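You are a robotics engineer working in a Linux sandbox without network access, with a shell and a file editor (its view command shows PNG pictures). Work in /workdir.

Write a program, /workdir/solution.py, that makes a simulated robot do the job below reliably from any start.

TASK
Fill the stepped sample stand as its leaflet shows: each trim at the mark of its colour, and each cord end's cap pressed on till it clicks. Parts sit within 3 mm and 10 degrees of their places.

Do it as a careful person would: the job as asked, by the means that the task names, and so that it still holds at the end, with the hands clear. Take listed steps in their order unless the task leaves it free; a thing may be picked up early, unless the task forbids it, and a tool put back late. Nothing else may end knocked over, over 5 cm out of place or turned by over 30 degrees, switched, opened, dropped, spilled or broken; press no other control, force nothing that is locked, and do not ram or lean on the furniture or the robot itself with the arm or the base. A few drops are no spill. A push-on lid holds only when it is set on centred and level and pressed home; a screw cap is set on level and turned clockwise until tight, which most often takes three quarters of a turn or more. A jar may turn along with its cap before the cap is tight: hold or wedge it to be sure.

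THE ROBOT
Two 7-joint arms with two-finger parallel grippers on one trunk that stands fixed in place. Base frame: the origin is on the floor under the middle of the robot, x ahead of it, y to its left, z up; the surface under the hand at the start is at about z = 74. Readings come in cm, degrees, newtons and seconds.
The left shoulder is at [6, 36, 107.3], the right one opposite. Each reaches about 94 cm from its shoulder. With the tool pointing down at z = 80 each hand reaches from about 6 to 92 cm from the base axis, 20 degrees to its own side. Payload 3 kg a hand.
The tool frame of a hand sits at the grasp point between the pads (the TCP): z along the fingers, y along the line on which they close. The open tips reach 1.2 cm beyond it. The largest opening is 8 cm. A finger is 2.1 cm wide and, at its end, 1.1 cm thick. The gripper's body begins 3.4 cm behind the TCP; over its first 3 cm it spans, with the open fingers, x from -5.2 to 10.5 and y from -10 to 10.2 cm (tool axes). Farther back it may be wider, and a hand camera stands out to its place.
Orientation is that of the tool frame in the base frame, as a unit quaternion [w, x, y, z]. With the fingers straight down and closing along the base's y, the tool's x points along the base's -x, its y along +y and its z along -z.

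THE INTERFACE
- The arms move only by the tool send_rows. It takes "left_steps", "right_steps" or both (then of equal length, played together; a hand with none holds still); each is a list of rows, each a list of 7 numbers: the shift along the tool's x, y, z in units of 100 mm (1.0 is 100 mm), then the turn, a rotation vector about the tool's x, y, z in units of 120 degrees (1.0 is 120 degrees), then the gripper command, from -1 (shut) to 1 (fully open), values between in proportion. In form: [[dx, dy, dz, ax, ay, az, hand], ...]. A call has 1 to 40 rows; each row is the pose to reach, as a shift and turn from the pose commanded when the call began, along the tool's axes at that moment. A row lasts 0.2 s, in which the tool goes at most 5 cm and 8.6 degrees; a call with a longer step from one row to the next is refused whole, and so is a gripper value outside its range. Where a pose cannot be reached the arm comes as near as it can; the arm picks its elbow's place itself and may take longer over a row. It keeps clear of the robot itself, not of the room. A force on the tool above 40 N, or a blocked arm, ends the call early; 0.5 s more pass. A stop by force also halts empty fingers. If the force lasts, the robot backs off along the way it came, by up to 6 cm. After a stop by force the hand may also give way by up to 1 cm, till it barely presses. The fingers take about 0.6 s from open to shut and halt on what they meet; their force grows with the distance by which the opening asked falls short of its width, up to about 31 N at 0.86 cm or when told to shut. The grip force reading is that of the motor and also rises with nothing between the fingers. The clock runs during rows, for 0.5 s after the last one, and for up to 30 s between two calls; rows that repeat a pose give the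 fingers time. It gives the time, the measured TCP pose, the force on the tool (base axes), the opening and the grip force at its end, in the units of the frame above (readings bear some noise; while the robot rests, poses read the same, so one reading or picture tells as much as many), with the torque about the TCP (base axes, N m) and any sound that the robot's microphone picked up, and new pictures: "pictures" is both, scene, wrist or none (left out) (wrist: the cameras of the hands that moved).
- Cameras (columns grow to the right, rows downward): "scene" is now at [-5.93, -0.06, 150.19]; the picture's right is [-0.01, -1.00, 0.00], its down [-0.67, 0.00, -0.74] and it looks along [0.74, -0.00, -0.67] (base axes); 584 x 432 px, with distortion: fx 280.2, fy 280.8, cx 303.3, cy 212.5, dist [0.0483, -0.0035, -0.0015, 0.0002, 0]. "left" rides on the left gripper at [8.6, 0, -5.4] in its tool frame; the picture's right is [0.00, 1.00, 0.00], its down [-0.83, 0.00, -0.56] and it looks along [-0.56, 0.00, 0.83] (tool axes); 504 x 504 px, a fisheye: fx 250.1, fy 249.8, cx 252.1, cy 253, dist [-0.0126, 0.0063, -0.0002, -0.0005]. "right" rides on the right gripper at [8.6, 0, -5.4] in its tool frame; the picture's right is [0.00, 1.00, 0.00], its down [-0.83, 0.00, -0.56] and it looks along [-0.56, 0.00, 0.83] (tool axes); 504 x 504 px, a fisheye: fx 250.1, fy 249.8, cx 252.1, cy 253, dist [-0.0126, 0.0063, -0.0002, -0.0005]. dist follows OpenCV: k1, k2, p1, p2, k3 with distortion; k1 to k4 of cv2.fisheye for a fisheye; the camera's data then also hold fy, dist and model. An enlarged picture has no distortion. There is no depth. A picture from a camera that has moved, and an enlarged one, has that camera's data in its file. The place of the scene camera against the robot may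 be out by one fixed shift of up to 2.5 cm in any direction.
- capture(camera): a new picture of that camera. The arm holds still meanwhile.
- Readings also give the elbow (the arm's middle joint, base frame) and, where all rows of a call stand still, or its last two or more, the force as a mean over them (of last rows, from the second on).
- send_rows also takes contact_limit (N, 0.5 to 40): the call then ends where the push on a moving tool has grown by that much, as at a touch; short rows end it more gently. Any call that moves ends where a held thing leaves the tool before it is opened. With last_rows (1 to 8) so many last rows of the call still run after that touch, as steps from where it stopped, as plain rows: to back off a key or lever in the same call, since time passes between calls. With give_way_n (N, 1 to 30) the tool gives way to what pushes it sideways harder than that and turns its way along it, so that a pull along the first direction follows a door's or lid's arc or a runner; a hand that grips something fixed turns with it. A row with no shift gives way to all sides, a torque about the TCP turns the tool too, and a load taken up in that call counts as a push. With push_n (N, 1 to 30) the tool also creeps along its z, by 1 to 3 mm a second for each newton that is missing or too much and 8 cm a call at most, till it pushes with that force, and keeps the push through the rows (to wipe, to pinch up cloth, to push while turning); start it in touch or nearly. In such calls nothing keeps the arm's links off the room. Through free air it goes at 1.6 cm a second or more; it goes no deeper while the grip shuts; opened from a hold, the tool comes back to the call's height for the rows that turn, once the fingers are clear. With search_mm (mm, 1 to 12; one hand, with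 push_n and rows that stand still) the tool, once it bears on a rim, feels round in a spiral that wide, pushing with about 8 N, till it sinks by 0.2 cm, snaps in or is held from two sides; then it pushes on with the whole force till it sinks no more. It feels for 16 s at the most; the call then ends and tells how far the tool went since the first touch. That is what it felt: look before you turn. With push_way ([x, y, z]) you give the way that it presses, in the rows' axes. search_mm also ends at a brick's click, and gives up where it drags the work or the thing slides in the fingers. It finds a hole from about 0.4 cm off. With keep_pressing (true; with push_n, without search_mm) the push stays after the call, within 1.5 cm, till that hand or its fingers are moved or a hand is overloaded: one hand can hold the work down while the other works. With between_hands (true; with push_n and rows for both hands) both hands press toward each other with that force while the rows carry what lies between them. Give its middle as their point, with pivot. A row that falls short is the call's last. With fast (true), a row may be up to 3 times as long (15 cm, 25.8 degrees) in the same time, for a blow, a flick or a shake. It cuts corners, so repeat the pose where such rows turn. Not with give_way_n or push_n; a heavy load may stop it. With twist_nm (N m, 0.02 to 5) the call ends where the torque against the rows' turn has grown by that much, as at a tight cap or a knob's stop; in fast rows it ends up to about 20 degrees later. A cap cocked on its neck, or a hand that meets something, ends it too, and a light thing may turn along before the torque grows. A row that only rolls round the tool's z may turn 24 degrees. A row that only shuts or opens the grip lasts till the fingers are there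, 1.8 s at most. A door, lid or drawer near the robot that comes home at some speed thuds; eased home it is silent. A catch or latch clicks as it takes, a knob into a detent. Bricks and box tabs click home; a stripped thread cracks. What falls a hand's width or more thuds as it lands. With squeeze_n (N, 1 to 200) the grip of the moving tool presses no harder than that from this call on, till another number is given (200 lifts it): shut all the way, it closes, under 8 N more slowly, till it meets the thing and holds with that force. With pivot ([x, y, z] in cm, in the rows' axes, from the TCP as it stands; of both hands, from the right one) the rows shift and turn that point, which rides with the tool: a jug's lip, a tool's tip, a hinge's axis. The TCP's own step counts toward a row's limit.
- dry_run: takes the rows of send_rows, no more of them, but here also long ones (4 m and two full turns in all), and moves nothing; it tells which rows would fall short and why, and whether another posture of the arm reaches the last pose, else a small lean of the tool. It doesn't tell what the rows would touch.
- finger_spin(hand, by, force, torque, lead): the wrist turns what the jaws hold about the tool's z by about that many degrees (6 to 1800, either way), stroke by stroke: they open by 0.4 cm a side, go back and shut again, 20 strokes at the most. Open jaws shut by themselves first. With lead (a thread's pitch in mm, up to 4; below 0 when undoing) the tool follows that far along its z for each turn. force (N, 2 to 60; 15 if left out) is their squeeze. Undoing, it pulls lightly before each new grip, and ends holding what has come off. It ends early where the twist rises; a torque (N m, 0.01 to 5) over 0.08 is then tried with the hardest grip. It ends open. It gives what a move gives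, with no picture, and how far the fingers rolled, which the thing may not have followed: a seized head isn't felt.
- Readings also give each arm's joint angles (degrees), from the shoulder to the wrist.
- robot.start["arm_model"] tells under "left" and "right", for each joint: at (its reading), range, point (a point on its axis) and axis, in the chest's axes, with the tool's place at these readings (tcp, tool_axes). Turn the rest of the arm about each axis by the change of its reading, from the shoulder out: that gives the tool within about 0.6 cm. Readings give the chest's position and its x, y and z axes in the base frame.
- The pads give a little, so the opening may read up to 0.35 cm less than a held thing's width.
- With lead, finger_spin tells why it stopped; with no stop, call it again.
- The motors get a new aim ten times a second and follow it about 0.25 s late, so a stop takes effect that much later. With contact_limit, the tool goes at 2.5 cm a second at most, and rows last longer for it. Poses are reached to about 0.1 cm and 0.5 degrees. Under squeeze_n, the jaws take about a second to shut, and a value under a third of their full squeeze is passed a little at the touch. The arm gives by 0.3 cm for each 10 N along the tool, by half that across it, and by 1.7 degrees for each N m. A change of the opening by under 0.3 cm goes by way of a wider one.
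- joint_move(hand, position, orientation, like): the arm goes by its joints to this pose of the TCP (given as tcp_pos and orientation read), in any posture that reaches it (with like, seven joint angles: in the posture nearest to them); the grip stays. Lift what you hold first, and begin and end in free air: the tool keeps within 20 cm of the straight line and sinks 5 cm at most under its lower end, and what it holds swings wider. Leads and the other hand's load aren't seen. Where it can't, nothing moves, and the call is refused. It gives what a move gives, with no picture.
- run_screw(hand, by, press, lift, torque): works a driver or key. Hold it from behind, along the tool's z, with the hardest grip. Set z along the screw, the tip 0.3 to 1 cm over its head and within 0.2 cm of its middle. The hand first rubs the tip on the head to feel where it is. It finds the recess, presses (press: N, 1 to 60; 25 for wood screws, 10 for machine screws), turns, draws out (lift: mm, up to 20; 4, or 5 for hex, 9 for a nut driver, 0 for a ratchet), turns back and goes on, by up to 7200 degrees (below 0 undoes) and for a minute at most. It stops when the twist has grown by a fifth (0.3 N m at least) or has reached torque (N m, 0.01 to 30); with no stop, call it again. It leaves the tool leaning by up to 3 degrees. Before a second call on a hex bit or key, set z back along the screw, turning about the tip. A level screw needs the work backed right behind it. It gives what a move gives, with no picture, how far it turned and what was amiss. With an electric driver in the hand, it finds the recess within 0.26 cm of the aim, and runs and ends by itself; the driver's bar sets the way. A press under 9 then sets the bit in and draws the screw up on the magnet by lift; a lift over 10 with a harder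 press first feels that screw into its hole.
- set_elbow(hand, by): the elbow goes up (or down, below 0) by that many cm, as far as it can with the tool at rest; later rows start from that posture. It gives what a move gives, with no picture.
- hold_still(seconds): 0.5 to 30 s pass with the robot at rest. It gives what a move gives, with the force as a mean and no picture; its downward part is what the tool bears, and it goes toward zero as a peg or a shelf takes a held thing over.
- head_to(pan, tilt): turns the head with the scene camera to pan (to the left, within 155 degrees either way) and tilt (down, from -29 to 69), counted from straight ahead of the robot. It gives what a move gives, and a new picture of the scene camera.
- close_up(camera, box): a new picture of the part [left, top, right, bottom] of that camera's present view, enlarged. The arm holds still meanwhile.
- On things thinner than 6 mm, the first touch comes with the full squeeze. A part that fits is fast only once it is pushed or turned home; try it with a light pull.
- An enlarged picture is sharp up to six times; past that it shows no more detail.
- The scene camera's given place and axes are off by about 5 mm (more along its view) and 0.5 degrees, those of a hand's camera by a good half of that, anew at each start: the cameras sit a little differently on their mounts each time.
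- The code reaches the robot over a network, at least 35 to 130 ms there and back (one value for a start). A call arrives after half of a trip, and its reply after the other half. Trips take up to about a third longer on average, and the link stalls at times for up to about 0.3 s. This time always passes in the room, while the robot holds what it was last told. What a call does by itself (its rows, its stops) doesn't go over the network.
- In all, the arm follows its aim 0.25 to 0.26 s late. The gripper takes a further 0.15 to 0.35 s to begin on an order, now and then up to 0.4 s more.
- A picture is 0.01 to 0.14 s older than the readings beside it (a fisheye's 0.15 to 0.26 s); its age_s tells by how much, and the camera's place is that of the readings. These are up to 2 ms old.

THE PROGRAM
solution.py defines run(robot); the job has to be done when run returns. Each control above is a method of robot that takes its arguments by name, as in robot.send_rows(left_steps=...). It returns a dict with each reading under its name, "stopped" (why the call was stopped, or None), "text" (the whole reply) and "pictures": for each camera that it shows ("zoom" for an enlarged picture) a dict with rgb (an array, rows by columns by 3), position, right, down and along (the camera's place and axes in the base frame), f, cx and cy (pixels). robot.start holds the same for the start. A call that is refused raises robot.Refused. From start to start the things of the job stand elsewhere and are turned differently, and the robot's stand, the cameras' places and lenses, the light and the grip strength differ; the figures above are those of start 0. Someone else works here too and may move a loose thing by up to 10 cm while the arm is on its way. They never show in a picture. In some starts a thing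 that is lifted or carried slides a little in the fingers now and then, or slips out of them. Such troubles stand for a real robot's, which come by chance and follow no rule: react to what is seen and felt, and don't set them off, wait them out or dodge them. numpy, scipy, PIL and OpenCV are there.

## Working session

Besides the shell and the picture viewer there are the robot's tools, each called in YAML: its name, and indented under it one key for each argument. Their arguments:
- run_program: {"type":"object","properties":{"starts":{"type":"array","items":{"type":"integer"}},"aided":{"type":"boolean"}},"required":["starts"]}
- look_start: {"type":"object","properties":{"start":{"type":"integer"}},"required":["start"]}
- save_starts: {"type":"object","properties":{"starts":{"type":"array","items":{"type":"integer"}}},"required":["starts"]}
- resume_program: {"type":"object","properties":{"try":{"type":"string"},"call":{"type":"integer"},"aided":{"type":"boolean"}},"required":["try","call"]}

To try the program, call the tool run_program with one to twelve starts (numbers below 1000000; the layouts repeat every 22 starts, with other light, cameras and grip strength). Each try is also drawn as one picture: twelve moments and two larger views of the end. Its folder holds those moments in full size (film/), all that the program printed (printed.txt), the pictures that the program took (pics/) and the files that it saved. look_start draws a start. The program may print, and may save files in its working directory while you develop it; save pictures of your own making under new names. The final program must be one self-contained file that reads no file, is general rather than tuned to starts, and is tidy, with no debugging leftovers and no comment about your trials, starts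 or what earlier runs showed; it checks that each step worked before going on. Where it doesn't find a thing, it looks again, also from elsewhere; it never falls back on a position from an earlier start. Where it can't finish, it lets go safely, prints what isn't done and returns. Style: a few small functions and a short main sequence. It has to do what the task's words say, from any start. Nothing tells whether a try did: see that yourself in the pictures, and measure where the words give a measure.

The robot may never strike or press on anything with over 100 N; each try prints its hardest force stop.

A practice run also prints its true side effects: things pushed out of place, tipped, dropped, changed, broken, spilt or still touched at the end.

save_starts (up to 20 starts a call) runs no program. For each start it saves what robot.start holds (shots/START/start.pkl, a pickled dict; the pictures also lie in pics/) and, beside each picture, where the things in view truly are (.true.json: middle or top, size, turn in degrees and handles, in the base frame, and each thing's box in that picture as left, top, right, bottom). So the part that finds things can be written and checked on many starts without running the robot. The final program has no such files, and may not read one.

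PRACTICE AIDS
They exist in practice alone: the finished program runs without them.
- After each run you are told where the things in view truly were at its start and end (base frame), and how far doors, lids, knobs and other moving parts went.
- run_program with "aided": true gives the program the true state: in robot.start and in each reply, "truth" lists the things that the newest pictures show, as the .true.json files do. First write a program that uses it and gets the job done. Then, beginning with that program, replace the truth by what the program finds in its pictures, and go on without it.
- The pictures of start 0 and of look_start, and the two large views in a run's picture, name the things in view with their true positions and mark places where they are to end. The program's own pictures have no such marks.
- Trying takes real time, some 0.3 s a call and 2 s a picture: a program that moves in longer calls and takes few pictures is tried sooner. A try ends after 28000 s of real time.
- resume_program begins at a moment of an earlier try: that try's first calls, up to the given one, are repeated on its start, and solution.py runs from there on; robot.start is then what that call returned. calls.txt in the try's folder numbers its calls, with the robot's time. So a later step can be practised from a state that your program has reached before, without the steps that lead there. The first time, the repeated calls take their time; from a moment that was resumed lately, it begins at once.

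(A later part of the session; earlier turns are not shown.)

View /tmp/g.png

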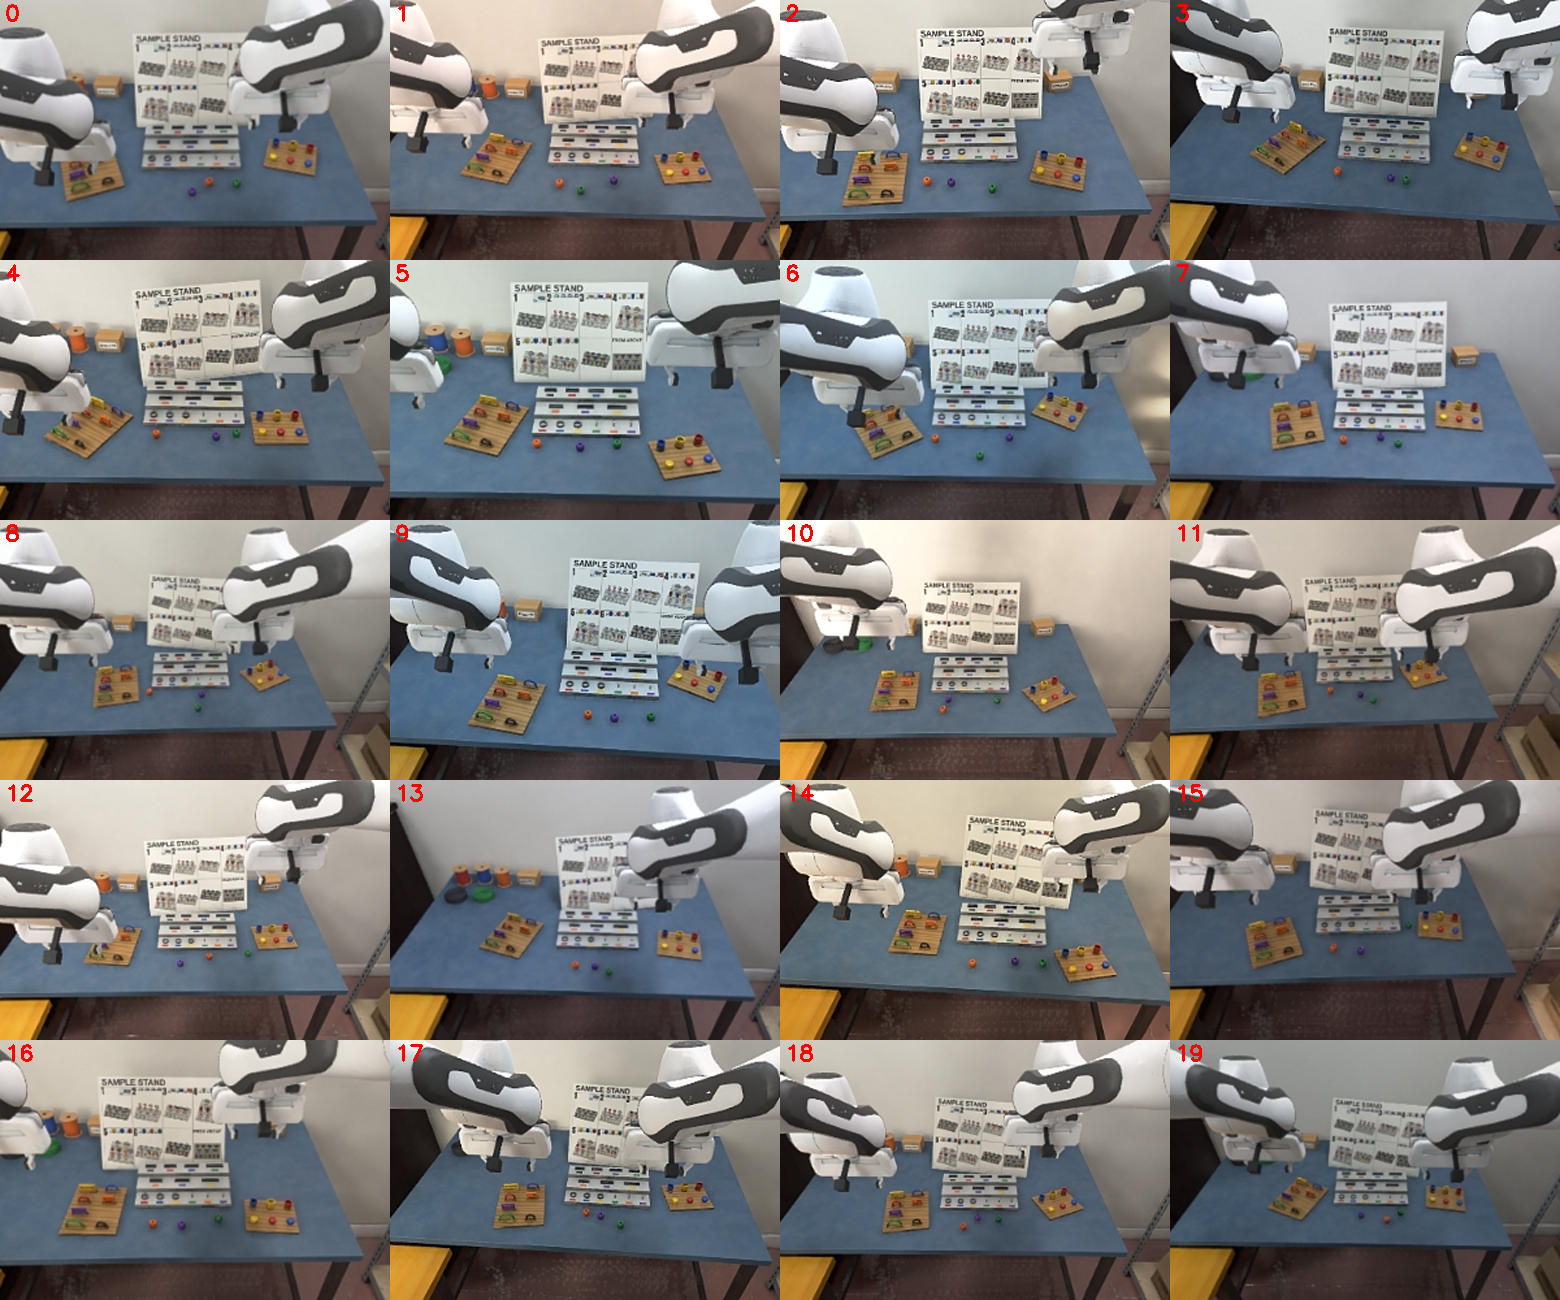

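```bash
mkdir -p /workdir/dev; cd /workdir; cat > dev/base.py <<'E'
import numpy as np, cv2, pickle
from scipy.spatial.transform import Rotation as Rot

def quat(q): return Rot.from_quat([q[1],q[2],q[3],q[0]]).as_matrix()
DOWN=np.diag([-1.,1.,-1.])
def down(yaw=0.,pitch=0.,roll=0.):
    """yaw about base z; pitch>0: fingers point forward"""
    return Rot.from_euler('z',yaw,degrees=True).as_matrix()@Rot.from_euler('y',-pitch,degrees=True).as_matrix()@Rot.from_euler('x',roll,degrees=True).as_matrix()@DOWN
class Arm:
    def __init__(s,robot,side,state):
        s.robot=robot; s.side=side; s.state=state; s.g=1.0
    @property
    def p(s): return np.array(s.state['r'][s.side+'_tcp_pos'],float)
    @property
    def R(s): return quat(s.state['r'][s.side+'_orientation'])
    @property
    def F(s): return np.array(s.state['r'][s.side+'_ft_force'],float)
    @property
    def gap(s): return s.state['r'][s.side+'_finger_gap']
    def rows(s,p,R,g=None,step=4.,turn=7.5,hold=0):
        g=s.g if g is None else g
        d=s.R.T@(np.array(p,float)-s.p); rv=Rot.from_matrix(s.R.T@R).as_rotvec(degrees=True)
        n=int(max(1,np.ceil(np.linalg.norm(d)/step),np.ceil(np.linalg.norm(rv)/turn)))
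        rows=[[*(d*k/n/10),*(rv*k/n/120),g] for k in range(1,n+1)]
        rows+= [rows[-1]]*hold
        return [[float(v) for v in r] for r in rows]
    def send(s,rows,**kw):
        r=s.robot.send_rows(**{s.side+'_steps':rows},**kw); s.state['r']=r; s.g=rows[-1][6]
        if r['stopped']: print('STOP',s.side,r['stopped'])
        return r
    def go(s,p,R=None,g=None,step=4.,hold=1,**kw):
        R=s.R if R is None else R
        return s.send(s.rows(p,R,g,step,hold=hold),**kw)
LOG=[]
def shot(arm,box=None,tag=''):
    r=arm.robot.capture(camera=arm.side) if box is None else arm.robot.close_up(camera=arm.side,box=[int(v) for v in box])
    pic=r['pictures'][arm.side if box is None else 'zoom']
    pic=dict(pic); pic['tcp']=arm.p; pic['R']=arm.R; pic['side']=arm.side; pic['tag']=tag; pic['gap']=arm.gap; pic['box']=box
    LOG.append(pic); return pic
def save(name='log.pkl'): pickle.dump(LOG,open(name,'wb'))
def project(c,P):
    P=np.asarray(P,float); d=P-np.array(c['position']); M=np.array([c['right'],c['down'],c['along']]); q=d@M.T
    x,y,z=q[...,0],q[...,1],q[...,2]; m=c.get('model'); fy=c.get('fy',c['f'])
    if m=='fisheye':
        r=np.hypot(x,y); t=np.arctan2(r,z); k=c['dist']; td=t*(1+k[0]*t**2+k[1]*t**4+k[2]*t**6+k[3]*t**8); s=td/np.maximum(r,1e-9); u,v=x*s,y*s
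    else:
        u,v=x/z,y/z
        if m=='radial':
            k=c['dist']; r2=u*u+v*v; s=1+k[0]*r2+k[1]*r2**2+k[4]*r2**3
            u,v=u*s+2*k[2]*u*v+k[3]*(r2+2*u*u), v*s+k[2]*(r2+2*v*v)+2*k[3]*u*v
    return np.stack([c['f']*u+c['cx'],fy*v+c['cy']],-1)
def box_around(c,P,half):
    u=project(c,P); u=np.clip(u,half,504-half); return [u[0]-half,u[1]-half,u[0]+half,u[1]+half]
def ray(c,uv):
    uv=np.asarray(uv,float); u=(uv[...,0]-c['cx'])/c['f']; v=(uv[...,1]-c['cy'])/c.get('fy',c['f'])
    if c.get('model')=='fisheye':
        td=np.hypot(u,v); t=td.copy(); k=c['dist']
        for _ in range(8): t=td/(1+k[0]*t**2+k[1]*t**4+k[2]*t**6+k[3]*t**8)
        s=np.sin(t)/np.maximum(td,1e-9); q=np.stack([u*s,v*s,np.cos(t)],-1)
    else: q=np.stack([u,v,np.ones_like(u)],-1)
    d=q@np.array([c['right'],c['down'],c['along']]); return d/np.linalg.norm(d,axis=-1,keepdims=True)
def onplane(c,uv,z):
    d=ray(c,uv); o=np.array(c['position']); return o+d*((z-o[2])/d[...,2])[...,None]
def triang(obs):
    A=np.zeros((3,3)); b=np.zeros(3)
    for c,uv in obs:
        d=ray(c,uv); M=np.eye(3)-np.outer(d,d); A+=M; b+=M@np.array(c['position'])
    return np.linalg.solve(A,b)
E
cat > /tmp/a.py <<'E'
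import sys; sys.path.insert(0,'/workdir/dev')
from base import *
import json
def L(n):
    c=json.load(open(f'/workdir/runs/002_start0/pics/{n}.json')); return c
z4=L('004_zoom'); z1=L('001_zoom'); z3=L('003_zoom'); print(z4,z1)
for n,uv,z in [('fl',(42,153),76),('fr',(445,154),76),('bl',(34,330),79),('br',(380,330),79),('leaf',(0,325),74),('leaf',(385,330),74)]:
    print(n,onplane(z4,uv,z))
print(triang([(z1,(210,258)),(z3,(300,247))]))
print(triang([(z1,(328,258)),(z3,(215,248))]))
print(triang([(z1,(328,410)),(z3,(208,125))]))
print(triang([(z1,(447,412)),(z3,(125,125))]))
print(onplane(z1,(69,57),95))
E
python /tmp/a.py
```

```text
{'position': [49.95, -16.86, 108.1], 'right': [0.0002, 1.0, -0.0003], 'down': [0.8268, 0.0001, 0.5624], 'along': [0.5624, -0.0004, -0.8268], 'f': 559.8, 'cx': -17.9, 'cy': 127.2, 'age_s': 0.195} {'position': [-5.94, -0.06, 150.19], 'right': [-0.0057, -1.0, 0.0], 'down': [-0.6717, 0.0038, -0.7408], 'along': [0.7408, -0.0042, -0.6717], 'f': 1455.5, 'cx': 334.7, 'cy': 552.5, 'age_s': 0.022}
fl [ 74.01869403 -12.5872621   76.        ]
fr [74.10744833 16.29848062 76.        ]
bl [ 90.20545431 -12.54707275  79.        ]
br [90.19924981 16.30916673 79.        ]
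leaf [ 96.34471259 -15.14378911  74.        ]
leaf [97.11482343 22.49683557 74.        ]
[103.09369996   9.87981514  85.58897751]
[102.00769371  -0.2002819   86.17289118]
[ 9.32918552e+01 -6.11765738e-02  7.66256541e+01]
[ 92.43757854 -10.04675905  77.12793068]
[121.73930368  23.23323285  95.        ]
```

```bash
cd /workdir; cat > solution.py <<'E'
import sys; sys.path.insert(0,'/workdir/dev')
from base import *
import os
def run(robot):
    print(os.getcwd())
    st={'r':robot.start}
    L=Arm(robot,'left',st); R=Arm(robot,'right',st)
    L.go([50,45,100],down())
    R.go([50,-45,100],down())
    r=robot.capture(camera='scene'); 
    r=robot.close_up(camera="scene", box=[245,110,350,190])
    r=robot.close_up(camera="scene", box=[245,160,350,240])
    for p in ([72,-8,92],[76,-8,90],[76,-18,90],[72,4,90],[66,0,84]):
        R.go(p,down()); print(R.p, st['r']['right_joint angles'])
        c=shot(R)
        for T in ([77,-6,76],[77,8,76],[85,-6,78],[85,8,78]):
            shot(R,box_around(c,T,60))
    save()
E
```

```text
(no output)
```

run_program:
  starts: [0]

```text
start 0: the program ran to its end; ended at 16 s after 35 calls; force stops 0; side effects: none; picture: runs/003_start0/film.png
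truly, at the start (base frame, cm): d-ring middle [67.8, 25.7, 76.2], turned -69.0 degrees; d-ring middle [74.7, 36.5, 76.3], turned -69.0 degrees; d-ring middle [82.3, 31.3, 76.4], turned -69.0 degrees; d-ring middle [65.0, 32.8, 76.6], turned -69.0 degrees; strap slider middle [77.5, 29.4, 76.3], turned -69.0 degrees; strap slider middle [69.9, 34.6, 76.3], turned -69.0 degrees; strap slider middle [79.6, 38.4, 76.3], turned -69.0 degrees; cord end bell middle [80.9, -34.7, 76.2], turned -106.0 degrees; cord end bell middle [83.7, -24.7, 76.2], turned -106.0 degrees; cord end bell middle [82.3, -29.7, 76.2], turned -106.0 degrees; cord bead middle [67.4, -11.2, 75.1], turned -85.0 degrees; cord bead middle [67.9, -3.3, 75.1], turned -69.0 degrees; cord bead middle [64.3, 1.5, 75.1], turned -128.0 degrees; cord end cap middle [76.2, -27.9, 75.8], turned -106.0 degrees; cord end cap middle [74.7, -32.9, 75.8], turned -106.0 degrees; cord end cap middle [77.6, -22.9, 75.8], turned -106.0 degrees
truly, at the end (base frame, cm): d-ring middle [67.8, 25.7, 76.2], turned -69.0 degrees; d-ring middle [74.7, 36.5, 76.3], turned -69.0 degrees; d-ring middle [82.3, 31.3, 76.4], turned -69.0 degrees; d-ring middle [65.0, 32.8, 76.6], turned -69.0 degrees; strap slider middle [77.5, 29.4, 76.3], turned -69.0 degrees; strap slider middle [69.9, 34.6, 76.3], turned -69.0 degrees; strap slider middle [79.6, 38.4, 76.3], turned -69.0 degrees; cord end bell middle [80.9, -34.7, 76.2], turned -106.0 degrees; cord end bell middle [83.7, -24.7, 76.2], turned -106.0 degrees; cord end bell middle [82.3, -29.7, 76.2], turned -106.0 degrees; cord bead middle [67.4, -11.2, 75.1], turned -85.0 degrees; cord bead middle [67.9, -3.3, 75.1], turned -69.0 degrees; cord bead middle [64.3, 1.5,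 75.1], turned -128.0 degrees; cord end cap middle [76.2, -27.9, 75.8], turned -106.0 degrees; cord end cap middle [74.7, -32.9, 75.8], turned -106.0 degrees; cord end cap middle [77.6, -22.9, 75.8], turned -106.0 degrees
/workdir/runs/003_start0
[71.94 -8.33 92.33] [20.1, 38.2, 3.3, 84.8, -2.5, 57.0, 24.1]
[75.95 -8.15 89.85] [19.7, 48.1, 3.0, 71.4, -2.5, 60.7, 22.9]
[ 76.03 -17.77  90.27] [12.9, 41.5, 2.1, 82.5, -1.7, 56.1, 15.5]
[72.38  4.27 89.56] [28.9, 54.7, 3.9, 60.2, -3.6, 65.3, 32.7]
[66.11 -0.27 83.92] [27.4, 42.8, 4.0, 90.5, -3.7, 46.7, 32.9]
```

```bash
cd /workdir; ls runs/003_start0 runs/003_start0/pics | head -30; cat runs/003_start0/calls.txt | head -12; cat > dev/mont.py <<'E'
import sys,cv2,numpy as np
out,cols,sc=sys.argv[1],int(sys.argv[2]),float(sys.argv[3])
ims=[cv2.imread(f) for f in sys.argv[4:]]
ims=[cv2.resize(i,None,fx=sc,fy=sc,interpolation=cv2.INTER_AREA if sc<1 else cv2.INTER_CUBIC) for i in ims]
h=max(i.shape[0] for i in ims); w=max(i.shape[1] for i in ims)
ims=[cv2.copyMakeBorder(i,0,h-i.shape[0],0,w-i.shape[1],0) for i in ims]
for i,f in zip(ims,sys.argv[4:]): cv2.putText(i,f.split('/')[-1][:-4],(3,14),0,0.45,(0,255,255),1)
while len(ims)%cols: ims.append(np.zeros_like(ims[0]))
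cv2.imwrite(out,np.vstack([np.hstack(ims[i:i+cols]) for i in range(0,len(ims),cols)]))
E
ls runs/003_start0/pics/*.png
```

```text
runs/003_start0:
calls.txt
film
film.png
log.pkl
pics
printed.txt
solution.py

runs/003_start0/pics:
000_left.json
000_left.png
000_right.json
000_right.png
000_scene.json
000_scene.png
003_scene.json
003_scene.png
004_zoom.json
004_zoom.png
005_zoom.json
005_zoom.png
007_right.json
007_right.png
008_zoom.json
008_zoom.png
009_zoom.json
009_zoom.png
010_zoom.json
010_zoom.png
1 1.8 s send_rows
2 4.2 s send_rows
3 4.2 s capture
4 4.3 s close_up
5 4.4 s close_up
6 7.5 s send_rows
7 7.6 s capture
8 7.7 s close_up
9 7.8 s close_up
10 7.9 s close_up
11 8.0 s close_up
12 9.1 s send_rows
runs/003_start0/pics/000_left.png
runs/003_start0/pics/000_right.png
runs/003_start0/pics/000_scene.png
runs/003_start0/pics/003_scene.png
runs/003_start0/pics/004_zoom.png
runs/003_start0/pics/005_zoom.png
runs/003_start0/pics/007_right.png
runs/003_start0/pics/008_zoom.png
runs/003_start0/pics/009_zoom.png
runs/003_start0/pics/010_zoom.png
runs/003_start0/pics/011_zoom.png
runs/003_start0/pics/013_right.png
runs/003_start0/pics/014_zoom.png
runs/003_start0/pics/016_zoom.png
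runs/003_start0/pics/017_zoom.png
runs/003_start0/pics/018_zoom.png
runs/003_start0/pics/020_right.png
runs/003_start0/pics/021_zoom.png
runs/003_start0/pics/022_zoom.png
runs/003_start0/pics/023_zoom.png
runs/003_start0/pics/024_zoom.png
runs/003_start0/pics/026_right.png
runs/003_start0/pics/027_zoom.png
runs/003_start0/pics/028_zoom.png
runs/003_start0/pics/029_zoom.png
runs/003_start0/pics/030_zoom.png
runs/003_start0/pics/033_right.png
runs/003_start0/pics/034_zoom.png
runs/003_start0/pics/035_zoom.png
runs/003_start0/pics/036_zoom.png
runs/003_start0/pics/037_zoom.png
```

```bash
cd /workdir/runs/003_start0/pics; python ../../../dev/mont.py /tmp/m.png 3 1 004_zoom.png 013_right.png 014_zoom.png 016_zoom.png 017_zoom.png 018_zoom.png 033_right.png 034_zoom.png 035_zoom.png
```

```text
(no output)
```

View /tmp/m.png

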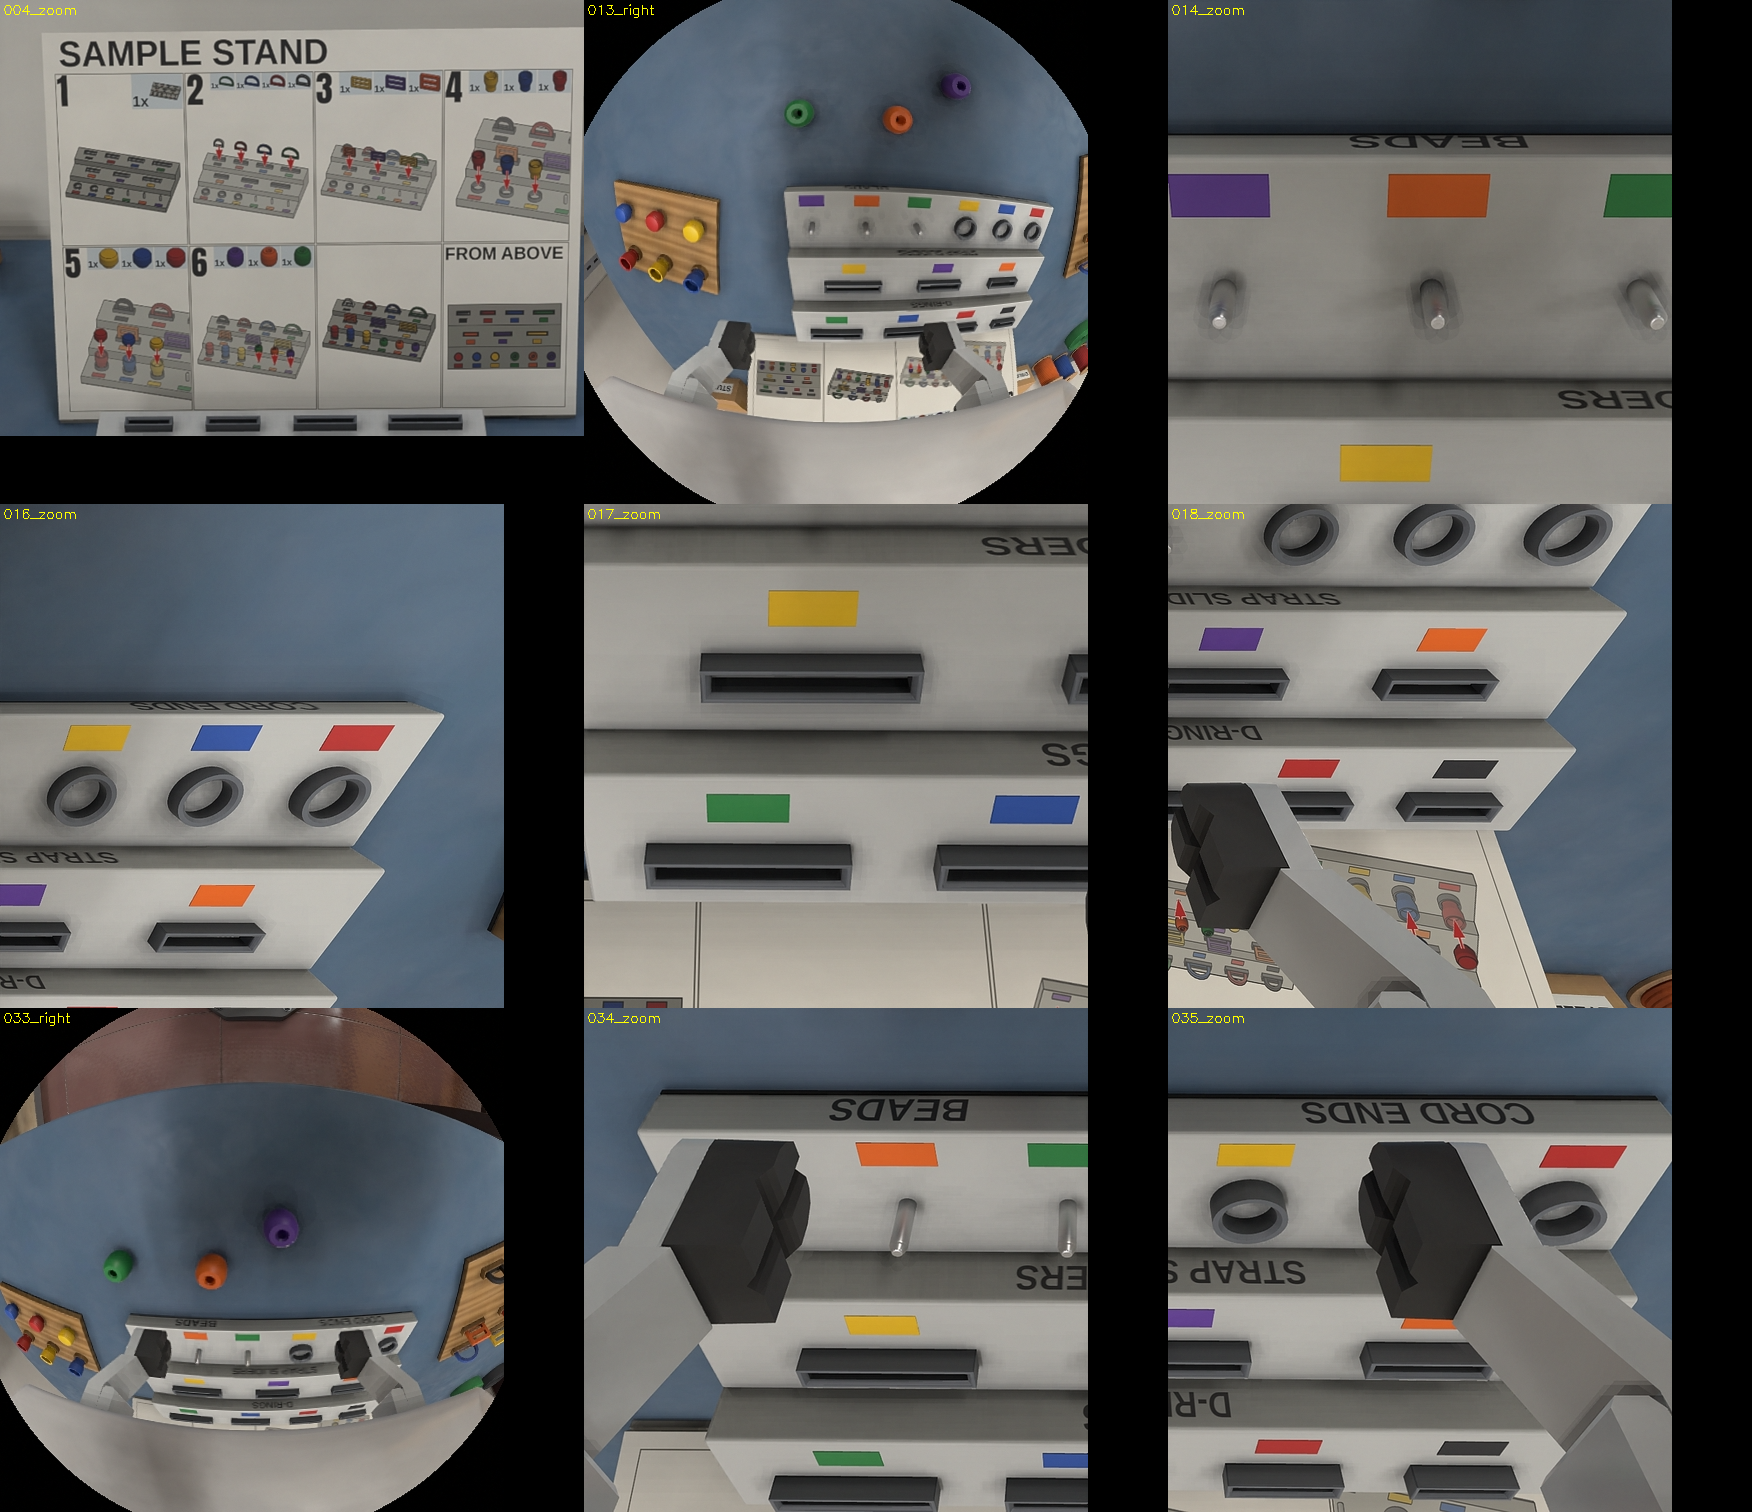

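```bash
cd /workdir; cat > /tmp/a.py <<'E'
import sys; sys.path.insert(0,'/workdir/dev')
from base import *
LOG=pickle.load(open('runs/003_start0/log.pkl','rb'))
for i,c in enumerate(LOG):
    if c['box'] is None: print(i,c['tcp'],c['position'],c['R'].T@(c['position']-c['tcp']), np.round(np.array([c['right'],c['down'],c['along']])@c['R'],4).ravel(), c.get('model'))
a,b=LOG[7],LOG[8]
print(triang([(LOG[6],(1438-1168,195)),(LOG[21],(897-584,1154-1008))]),'orange bead')
print(triang([(LOG[6],(1437-1168,322)),(LOG[21],(899-584,1251-1008))]),'pin tip')
print(triang([(LOG[8],(813-584,608-504)),(LOG[21],(882-584,1325-1008))]),'yellow slider')
print(triang([(LOG[8],(748-584,808-504)),(LOG[21],(848-584,1458-1008))]),'green ring')
print(triang([(LOG[9],(1465-1168,769-504)),(LOG[22],(1473-1168,1448-1008))]),'black ring')
print(triang([(LOG[7],(357,738-504)),(LOG[22],(1583-1168,1156-1008))]),'red bell')
print(triang([(LOG[8],(646-584,889-504)),(LOG[21],(773-584,1510-1008))]),'green slot corner')
E
python /tmp/a.py
```

```text
0 [71.94 -8.33 92.33] [63.43 -8.33 97.59] [ 8.51  0.   -5.26] [-4.000e-04  1.000e+00  5.000e-04 -8.273e-01  0.000e+00 -5.618e-01
 -5.618e-01 -6.000e-04  8.273e-01] fisheye
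5 [75.95 -8.15 89.85] [67.42 -8.11 95.17] [ 8.54062293  0.04       -5.30292938] [-4.000e-04  1.000e+00  4.000e-04 -8.262e-01 -1.000e-04 -5.635e-01
 -5.635e-01 -6.000e-04  8.262e-01] fisheye
10 [ 76.03 -17.77  90.27] [ 67.52 -17.76  95.5 ] [ 8.51  0.01 -5.23] [-6.000e-04  1.000e+00  4.000e-04 -8.270e-01 -3.000e-04 -5.622e-01
 -5.622e-01 -6.000e-04  8.270e-01] fisheye
15 [72.38  4.27 89.56] [63.86  4.26 94.8 ] [ 8.52       -0.02047997 -5.23996952] [-3.000e-04  1.000e+00 -7.000e-04 -8.269e-01 -7.000e-04 -5.623e-01
 -5.623e-01  5.000e-04  8.269e-01] fisheye
20 [66.11 -0.27 83.92] [57.58 -0.25 89.18] [ 8.51946295  0.02       -5.27704946] [-6.000e-04  1.000e+00  1.000e-04 -8.277e-01 -5.000e-04 -5.610e-01
 -5.610e-01 -5.000e-04  8.277e-01] fisheye
[75.66787004 -5.44196186 75.00075407] orange bead
[78.06924203 -5.43429274 76.44961079] pin tip
[81.89669455 -6.44779773 76.55129215] yellow slider
[87.50500461 -8.07134369 78.07324081] green ring
[87.33897301 13.01465992 78.3383219 ] black ring
[75.57347258 14.18281318 75.24004043] red bell
[ 90.10357562 -10.94064943  78.69818618] green slot corner
```

```bash
cd /workdir; cat >> dev/base.py <<'E'
def sample(c,P):
    uv=project(c,P).astype(np.float32)
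    return cv2.remap(c['rgb'],uv[...,0],uv[...,1],cv2.INTER_LINEAR)
def ortho(c,x0,x1,y0,y1,z,res=0.05):
    X,Y=np.meshgrid(np.arange(x1,x0,-res),np.arange(y1,y0,-res),indexing='ij')
    return sample(c,np.stack([X,Y,np.full_like(X,z)],-1))
E
cat > /tmp/a.py <<'E'
import sys; sys.path.insert(0,'/workdir/dev')
from base import *
from scipy.optimize import least_squares
LOG=pickle.load(open('runs/003_start0/log.pkl','rb'))
full=[c for c in LOG if c['box'] is None]
M=np.array([[75.6,y,75.1] for y in (14.1,9.2,4.3,-0.6,-5.4,-10.3)]+[[81.9,y,76.6] for y in (10.3,2,-6.4)]+[[87.4,y,78.1] for y in (13,6.5,-0.4,-8.1)])
def cent(c,P):
    g=np.arange(-1.8,1.801,0.04); h=np.arange(-0.9,0.901,0.04)
    X,Y=np.meshgrid(h,g,indexing='ij'); Q=P+np.stack([X,Y,0*X],-1)
    im=sample(c,Q).astype(float)
    bg=np.median(np.vstack([im[:,0],im[:,-1]]),0); fg=np.median(im[18:28,35:55].reshape(-1,3),0)
    a=(im-bg)@(fg-bg)/((fg-bg)@(fg-bg)); m=(a>0.5).astype(np.uint8)
    n,l,s,ce=cv2.connectedComponentsWithStats(m); k=l[22,45]
    if k==0: return None
    m=l==k; 
    return Q[m].mean(0), m.sum()*0.0016, np.sqrt(12*Q[m].var(0))[:2]
for it in range(3):
  for j,P in enumerate(M):
    obs=[];sz=[]
    for c in full:
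        r=cent(c,P)
        if r is not None and 1.5<r[1]<3.2: obs.append((c,project(c,r[0]))); sz.append(r[2])
    if len(obs)>2:
        M[j]=triang(obs)
        if it==2: print(j,M[j].round(2),len(obs),np.median(sz,0).round(2),[float(np.linalg.norm(project(c,M[j])-u).round(2)) for c,u in obs])
E
python /tmp/a.py
```

```text
0 [75.52 14.1  75.21] 5 [1.01 2.19] [0.19, 0.24, 0.41, 0.13, 1.12]
1 [75.53  9.32 75.18] 4 [1.01 2.2 ] [0.15, 0.11, 0.19, 0.16]
2 [75.56  4.51 75.1 ] 5 [0.95 2.13] [0.1, 0.14, 0.46, 0.24, 0.79]
3 [75.59 -0.67 75.02] 5 [0.95 2.2 ] [0.19, 0.02, 0.38, 0.36, 0.74]
4 [75.6  -5.47 74.97] 5 [0.99 2.15] [0.07, 0.16, 0.46, 0.31, 0.68]
5 [ 75.65 -10.28  74.89] 4 [1.01 2.19] [0.25, 0.33, 0.33, 0.28]
6 [81.74 10.91 76.78] 4 [1.06 2.18] [0.19, 0.09, 0.15, 0.22]
7 [81.83  2.54 76.61] 5 [1.1  2.22] [0.12, 0.05, 0.64, 0.24, 0.64]
8 [81.86 -6.48 76.52] 5 [1.06 2.12] [0.13, 0.13, 0.62, 0.18, 0.71]
9 [87.25 12.9  78.33] 4 [1.13 2.24] [0.23, 0.33, 0.44, 1.03]
10 [87.3   6.54 78.24] 4 [1.07 2.17] [0.32, 0.54, 0.18, 0.85]
11 [87.37 -0.47 78.15] 5 [1.1 2.2] [0.2, 0.32, 0.58, 0.18, 0.73]
12 [87.42 -8.09 78.07] 4 [1.13 2.2 ] [0.15, 0.14, 0.49, 0.45]
```

```bash
cd /workdir; python - <<'E'
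s=open('dev/base.py').read()
s=s.replace("s.robot=robot; s.side=side; s.state=state; s.g=1.0","s.robot=robot; s.side=side; s.state=state; s.g=1.0; s.sync()\n    def sync(s): s.cp=s.p; s.cR=s.R")
s=s.replace("d=s.R.T@(np.array(p,float)-s.p); rv=Rot.from_matrix(s.R.T@R)","d=s.cR.T@(np.array(p,float)-s.cp); rv=Rot.from_matrix(s.cR.T@R)")
s=s.replace("        if r['stopped']: print('STOP',s.side,r['stopped'])\n","        l=np.array(rows[-1]); s.cp=s.cp+s.cR@l[:3]*10; s.cR=s.cR@Rot.from_rotvec(l[3:6]*120,degrees=True).as_matrix()\n        if r['stopped']: print('STOP',s.side,r['stopped']); s.sync()\n")
s=s.replace("R=s.R if R is None else R","R=s.cR if R is None else R")
s=s.replace("LOG=[]","""    def err(s): return (s.p-s.cp).round(2), Rot.from_matrix(s.R@s.cR.T).as_rotvec(degrees=True).round(2)
LOG=[]""")
open('dev/base.py','w').write(s)
E
cat > solution.py <<'E'
import sys; sys.path.insert(0,'/workdir/dev')
from base import *
def run(robot):
    st={'r':robot.start}
    L=Arm(robot,'left',st); R=Arm(robot,'right',st)
    L.go([50,45,100],down()); print(L.err())
    for A,sg in ((R,-1),(L,1)):
        for p,o in (([72,8,92],(0,0,0)),([76,8,88],(0,0,0)),([76,18,90],(-25,0,0)),([72,0,90],(25,10,0)),([68,0,84],(-20,0,0)),([80,4,88],(-20,25,0)),([76,10,96],(45,-10,0)),([74,14,90],(-50,0,0)),([72,10,90],(0,0,15)),([72,10,90],(0,0,-15))):
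            A.go([p[0],sg*p[1],p[2]],down(sg*o[0],o[1],sg*o[2]),hold=0); e=A.err()
            r=A.go(A.cp,hold=0); e2=A.err();  A.go(A.cp,hold=3)
            print(e,e2,A.err(),A.F, st['r'][A.side+'_joint angles'])
            c=shot(A)
            if p[1] in (8,0) :
              for T in ([78,-6,76],[78,8,76],[87,-6,78],[87,8,78]):
                shot(A,box_around(c,T,60))
        print(r['text'])
        for p,o in (([89,-1,80.5],(23,0,0)),([89,-1,80.5],(23,30,0)),([89,-1,80.5],(23,45,0)),([89,-1,80.5],(23,55,0)),([89,-8,80.5],(18,30,0)),([89,-8,80.5],(0,30,0))):
            rows=A.rows([p[0],-sg*p[1],p[2]],down(-sg*o[0],o[1]),step=400,turn=400)
            print(p,o,robot.dry_run(**{A.side+'_steps':rows})['text'])
        A.go([50,sg*45,100],down())
    save()
E
```

```text
(no output)
```

run_program:
  starts: [0]

```text
start 0: the program ran to its end; ended at 97 s after 127 calls; force stops 0; side effects: none; picture: runs/004_start0/film.png
truly, at the start (base frame, cm): d-ring middle [67.8, 25.7, 76.2], turned -69.0 degrees; d-ring middle [74.7, 36.5, 76.3], turned -69.0 degrees; d-ring middle [82.3, 31.3, 76.4], turned -69.0 degrees; d-ring middle [65.0, 32.8, 76.6], turned -69.0 degrees; strap slider middle [77.5, 29.4, 76.3], turned -69.0 degrees; strap slider middle [69.9, 34.6, 76.3], turned -69.0 degrees; strap slider middle [79.6, 38.4, 76.3], turned -69.0 degrees; cord end bell middle [80.9, -34.7, 76.2], turned -106.0 degrees; cord end bell middle [83.7, -24.7, 76.2], turned -106.0 degrees; cord end bell middle [82.3, -29.7, 76.2], turned -106.0 degrees; cord bead middle [67.4, -11.2, 75.1], turned -85.0 degrees; cord bead middle [67.9, -3.3, 75.1], turned -69.0 degrees; cord bead middle [64.3, 1.5, 75.1], turned -128.0 degrees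; cord end cap middle [76.2, -27.9, 75.8], turned -106.0 degrees; cord end cap middle [74.7, -32.9, 75.8], turned -106.0 degrees; cord end cap middle [77.6, -22.9, 75.8], turned -106.0 degrees
truly, at the end (base frame, cm): d-ring middle [67.8, 25.7, 76.2], turned -69.0 degrees; d-ring middle [74.7, 36.5, 76.3], turned -69.0 degrees; d-ring middle [82.3, 31.3, 76.4], turned -69.0 degrees; d-ring middle [65.0, 32.8, 76.6], turned -69.0 degrees; strap slider middle [77.5, 29.4, 76.3], turned -69.0 degrees; strap slider middle [69.9, 34.6, 76.3], turned -69.0 degrees; strap slider middle [79.6, 38.4, 76.3], turned -69.0 degrees; cord end bell middle [80.9, -34.7, 76.2], turned -106.0 degrees; cord end bell middle [83.7, -24.7, 76.2], turned -106.0 degrees; cord end bell middle [82.3, -29.7, 76.2], turned -106.0 degrees; cord bead middle [67.4, -11.2, 75.1], turned -85.0 degrees; cord bead middle [67.9, -3.3, 75.1], turned -69.0 degrees; cord bead middle [64.3, 1.5, 75.1], turned -128.0 degrees; cord end cap middle [76.2, -27.9, 75.8], turned -106.0 degrees; cord end cap middle [74.7, -32.9, 75.8], turned -106.0 degrees; cord end cap middle [77.6, -22.9, 75.8], turned -106.0 degrees
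0.27]), array([0.19, 0.11, 0.1 ])) (array([-0.2 ,  0.16, -0.27]), array([0.19, 0.11, 0.1 ])) [ 0.5  0.1 -0.6] [18.5, 49.4, 5.9, 81.5, -12.4, 24.8, 11.5]
(array([-0.19,  0.02, -0.06]), array([0.25, 0.18, 0.33])) (array([-0.17,  0.01, -0.04]), array([0.23, 0.16, 0.07])) (array([-0.17, -0.  , -0.03]), array([0.23, 0.16, 0.07])) [ 0.4  0.3 -0.7] [18.0, 46.4, 0.4, 64.5, 8.8, 74.0, 60.6]
(array([-0.04, -0.08,  0.09]), array([ 0.2 ,  0.16, -0.05])) (array([-0.04, -0.05,  0.09]), array([0.2 , 0.16, 0.1 ])) (array([-0.04, -0.05,  0.09]), array([0.2 , 0.16, 0.1 ])) [ 0.1 -0.7  0.7] [8.5, 40.6, 12.1, 85.2, -9.8, 55.5, -26.5]
(array([ 0.06, -0.11,  0.03]), array([-0.07,  0.18,  0.37])) (array([ 0.07, -0.12,  0.02]), array([-0.07,  0.21,  0.14])) (array([ 0.07, -0.12,  0.03]), array([-0.07,  0.21,  0.14])) [0.  0.4 0. ] [26.1, 43.2, -1.9, 79.0, -13.3, 64.9, 31.2]
(array([-0.02, -0.01,  0.02]), array([-0.06, -0.2 ,  0.26])) (array([0.02, 0.04, 0.05]), array([ 0.05, -0.2 ,  0.26])) (array([0.02, 0.04, 0.04]), array([ 0.05, -0.2 ,  0.26])) [0.1 0.4 0.5] [9.0, 37.3, 11.9, 92.9, 9.8, 45.8, 11.8]
t: 91.9
left_tcp_pos: [72.02, 10.04, 90.05]
left_orientation: [0.002, -0.002, 0.991, -0.13]
left_ft_force: [-0.2, -1.5, 0.8]
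left_mean force: [-0.06, 0.16, -0.24]
left_moment: [0.02, -0.01, -0.01]
left_finger_gap: 8.0
left_grasp_force: 0.1
left_joint angles: [9.0, 37.3, 11.9, 92.9, 9.8, 45.8, 11.8]
left_elbow: [30.95, 30.15, 127.49]
right_tcp_pos: [49.91, -45.18, 99.99]
right_orientation: [0.001, -0.001, 1.0, 0.003]
right_ft_force: [0.3, -0.1, 0.9]
right_mean force: [0.33, 0.05, -0.15]
right_moment: [0.02, 0.0, 0.02]
right_finger_gap: 8.01
right_grasp_force: 0.3
right_joint angles: [-9.8, -11.4, -2.1, 142.9, -0.2, 48.5, -11.8]
right_elbow: [7.7, -36.41, 140.15]
left joints allow a turn about the tool's z of: [250.0, -120.0]
chest position: [-0.0, 0.0, 107.3]
chest axes: [[1.0, 0.0, 0.0], [0.0, 1.0, 0.0], [0.0, 0.0, 1.0]]
head pan, tilt: [-0.3, 42.2]
[89, -1, 80.5] (23, 0, 0) left hand would fall short: row 1 (row 1: the arm is stretched; short by 9.6 cm and 12.0 degrees; no clear posture reaches the last pose from here)
[89, -1, 80.5] (23, 30, 0) left hand would fall short: row 1 (row 1: the arm is stretched; short by 2.3 cm and 4.0 degrees; no clear posture reaches the last pose from here)
[89, -1, 80.5] (23, 45, 0) every row is in reach
[89, -1, 80.5] (23, 55, 0) every row is in reach
[89, -8, 80.5] (18, 30, 0) every row is in reach
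[89, -8, 80.5] (0, 30, 0) every row is in reach
```

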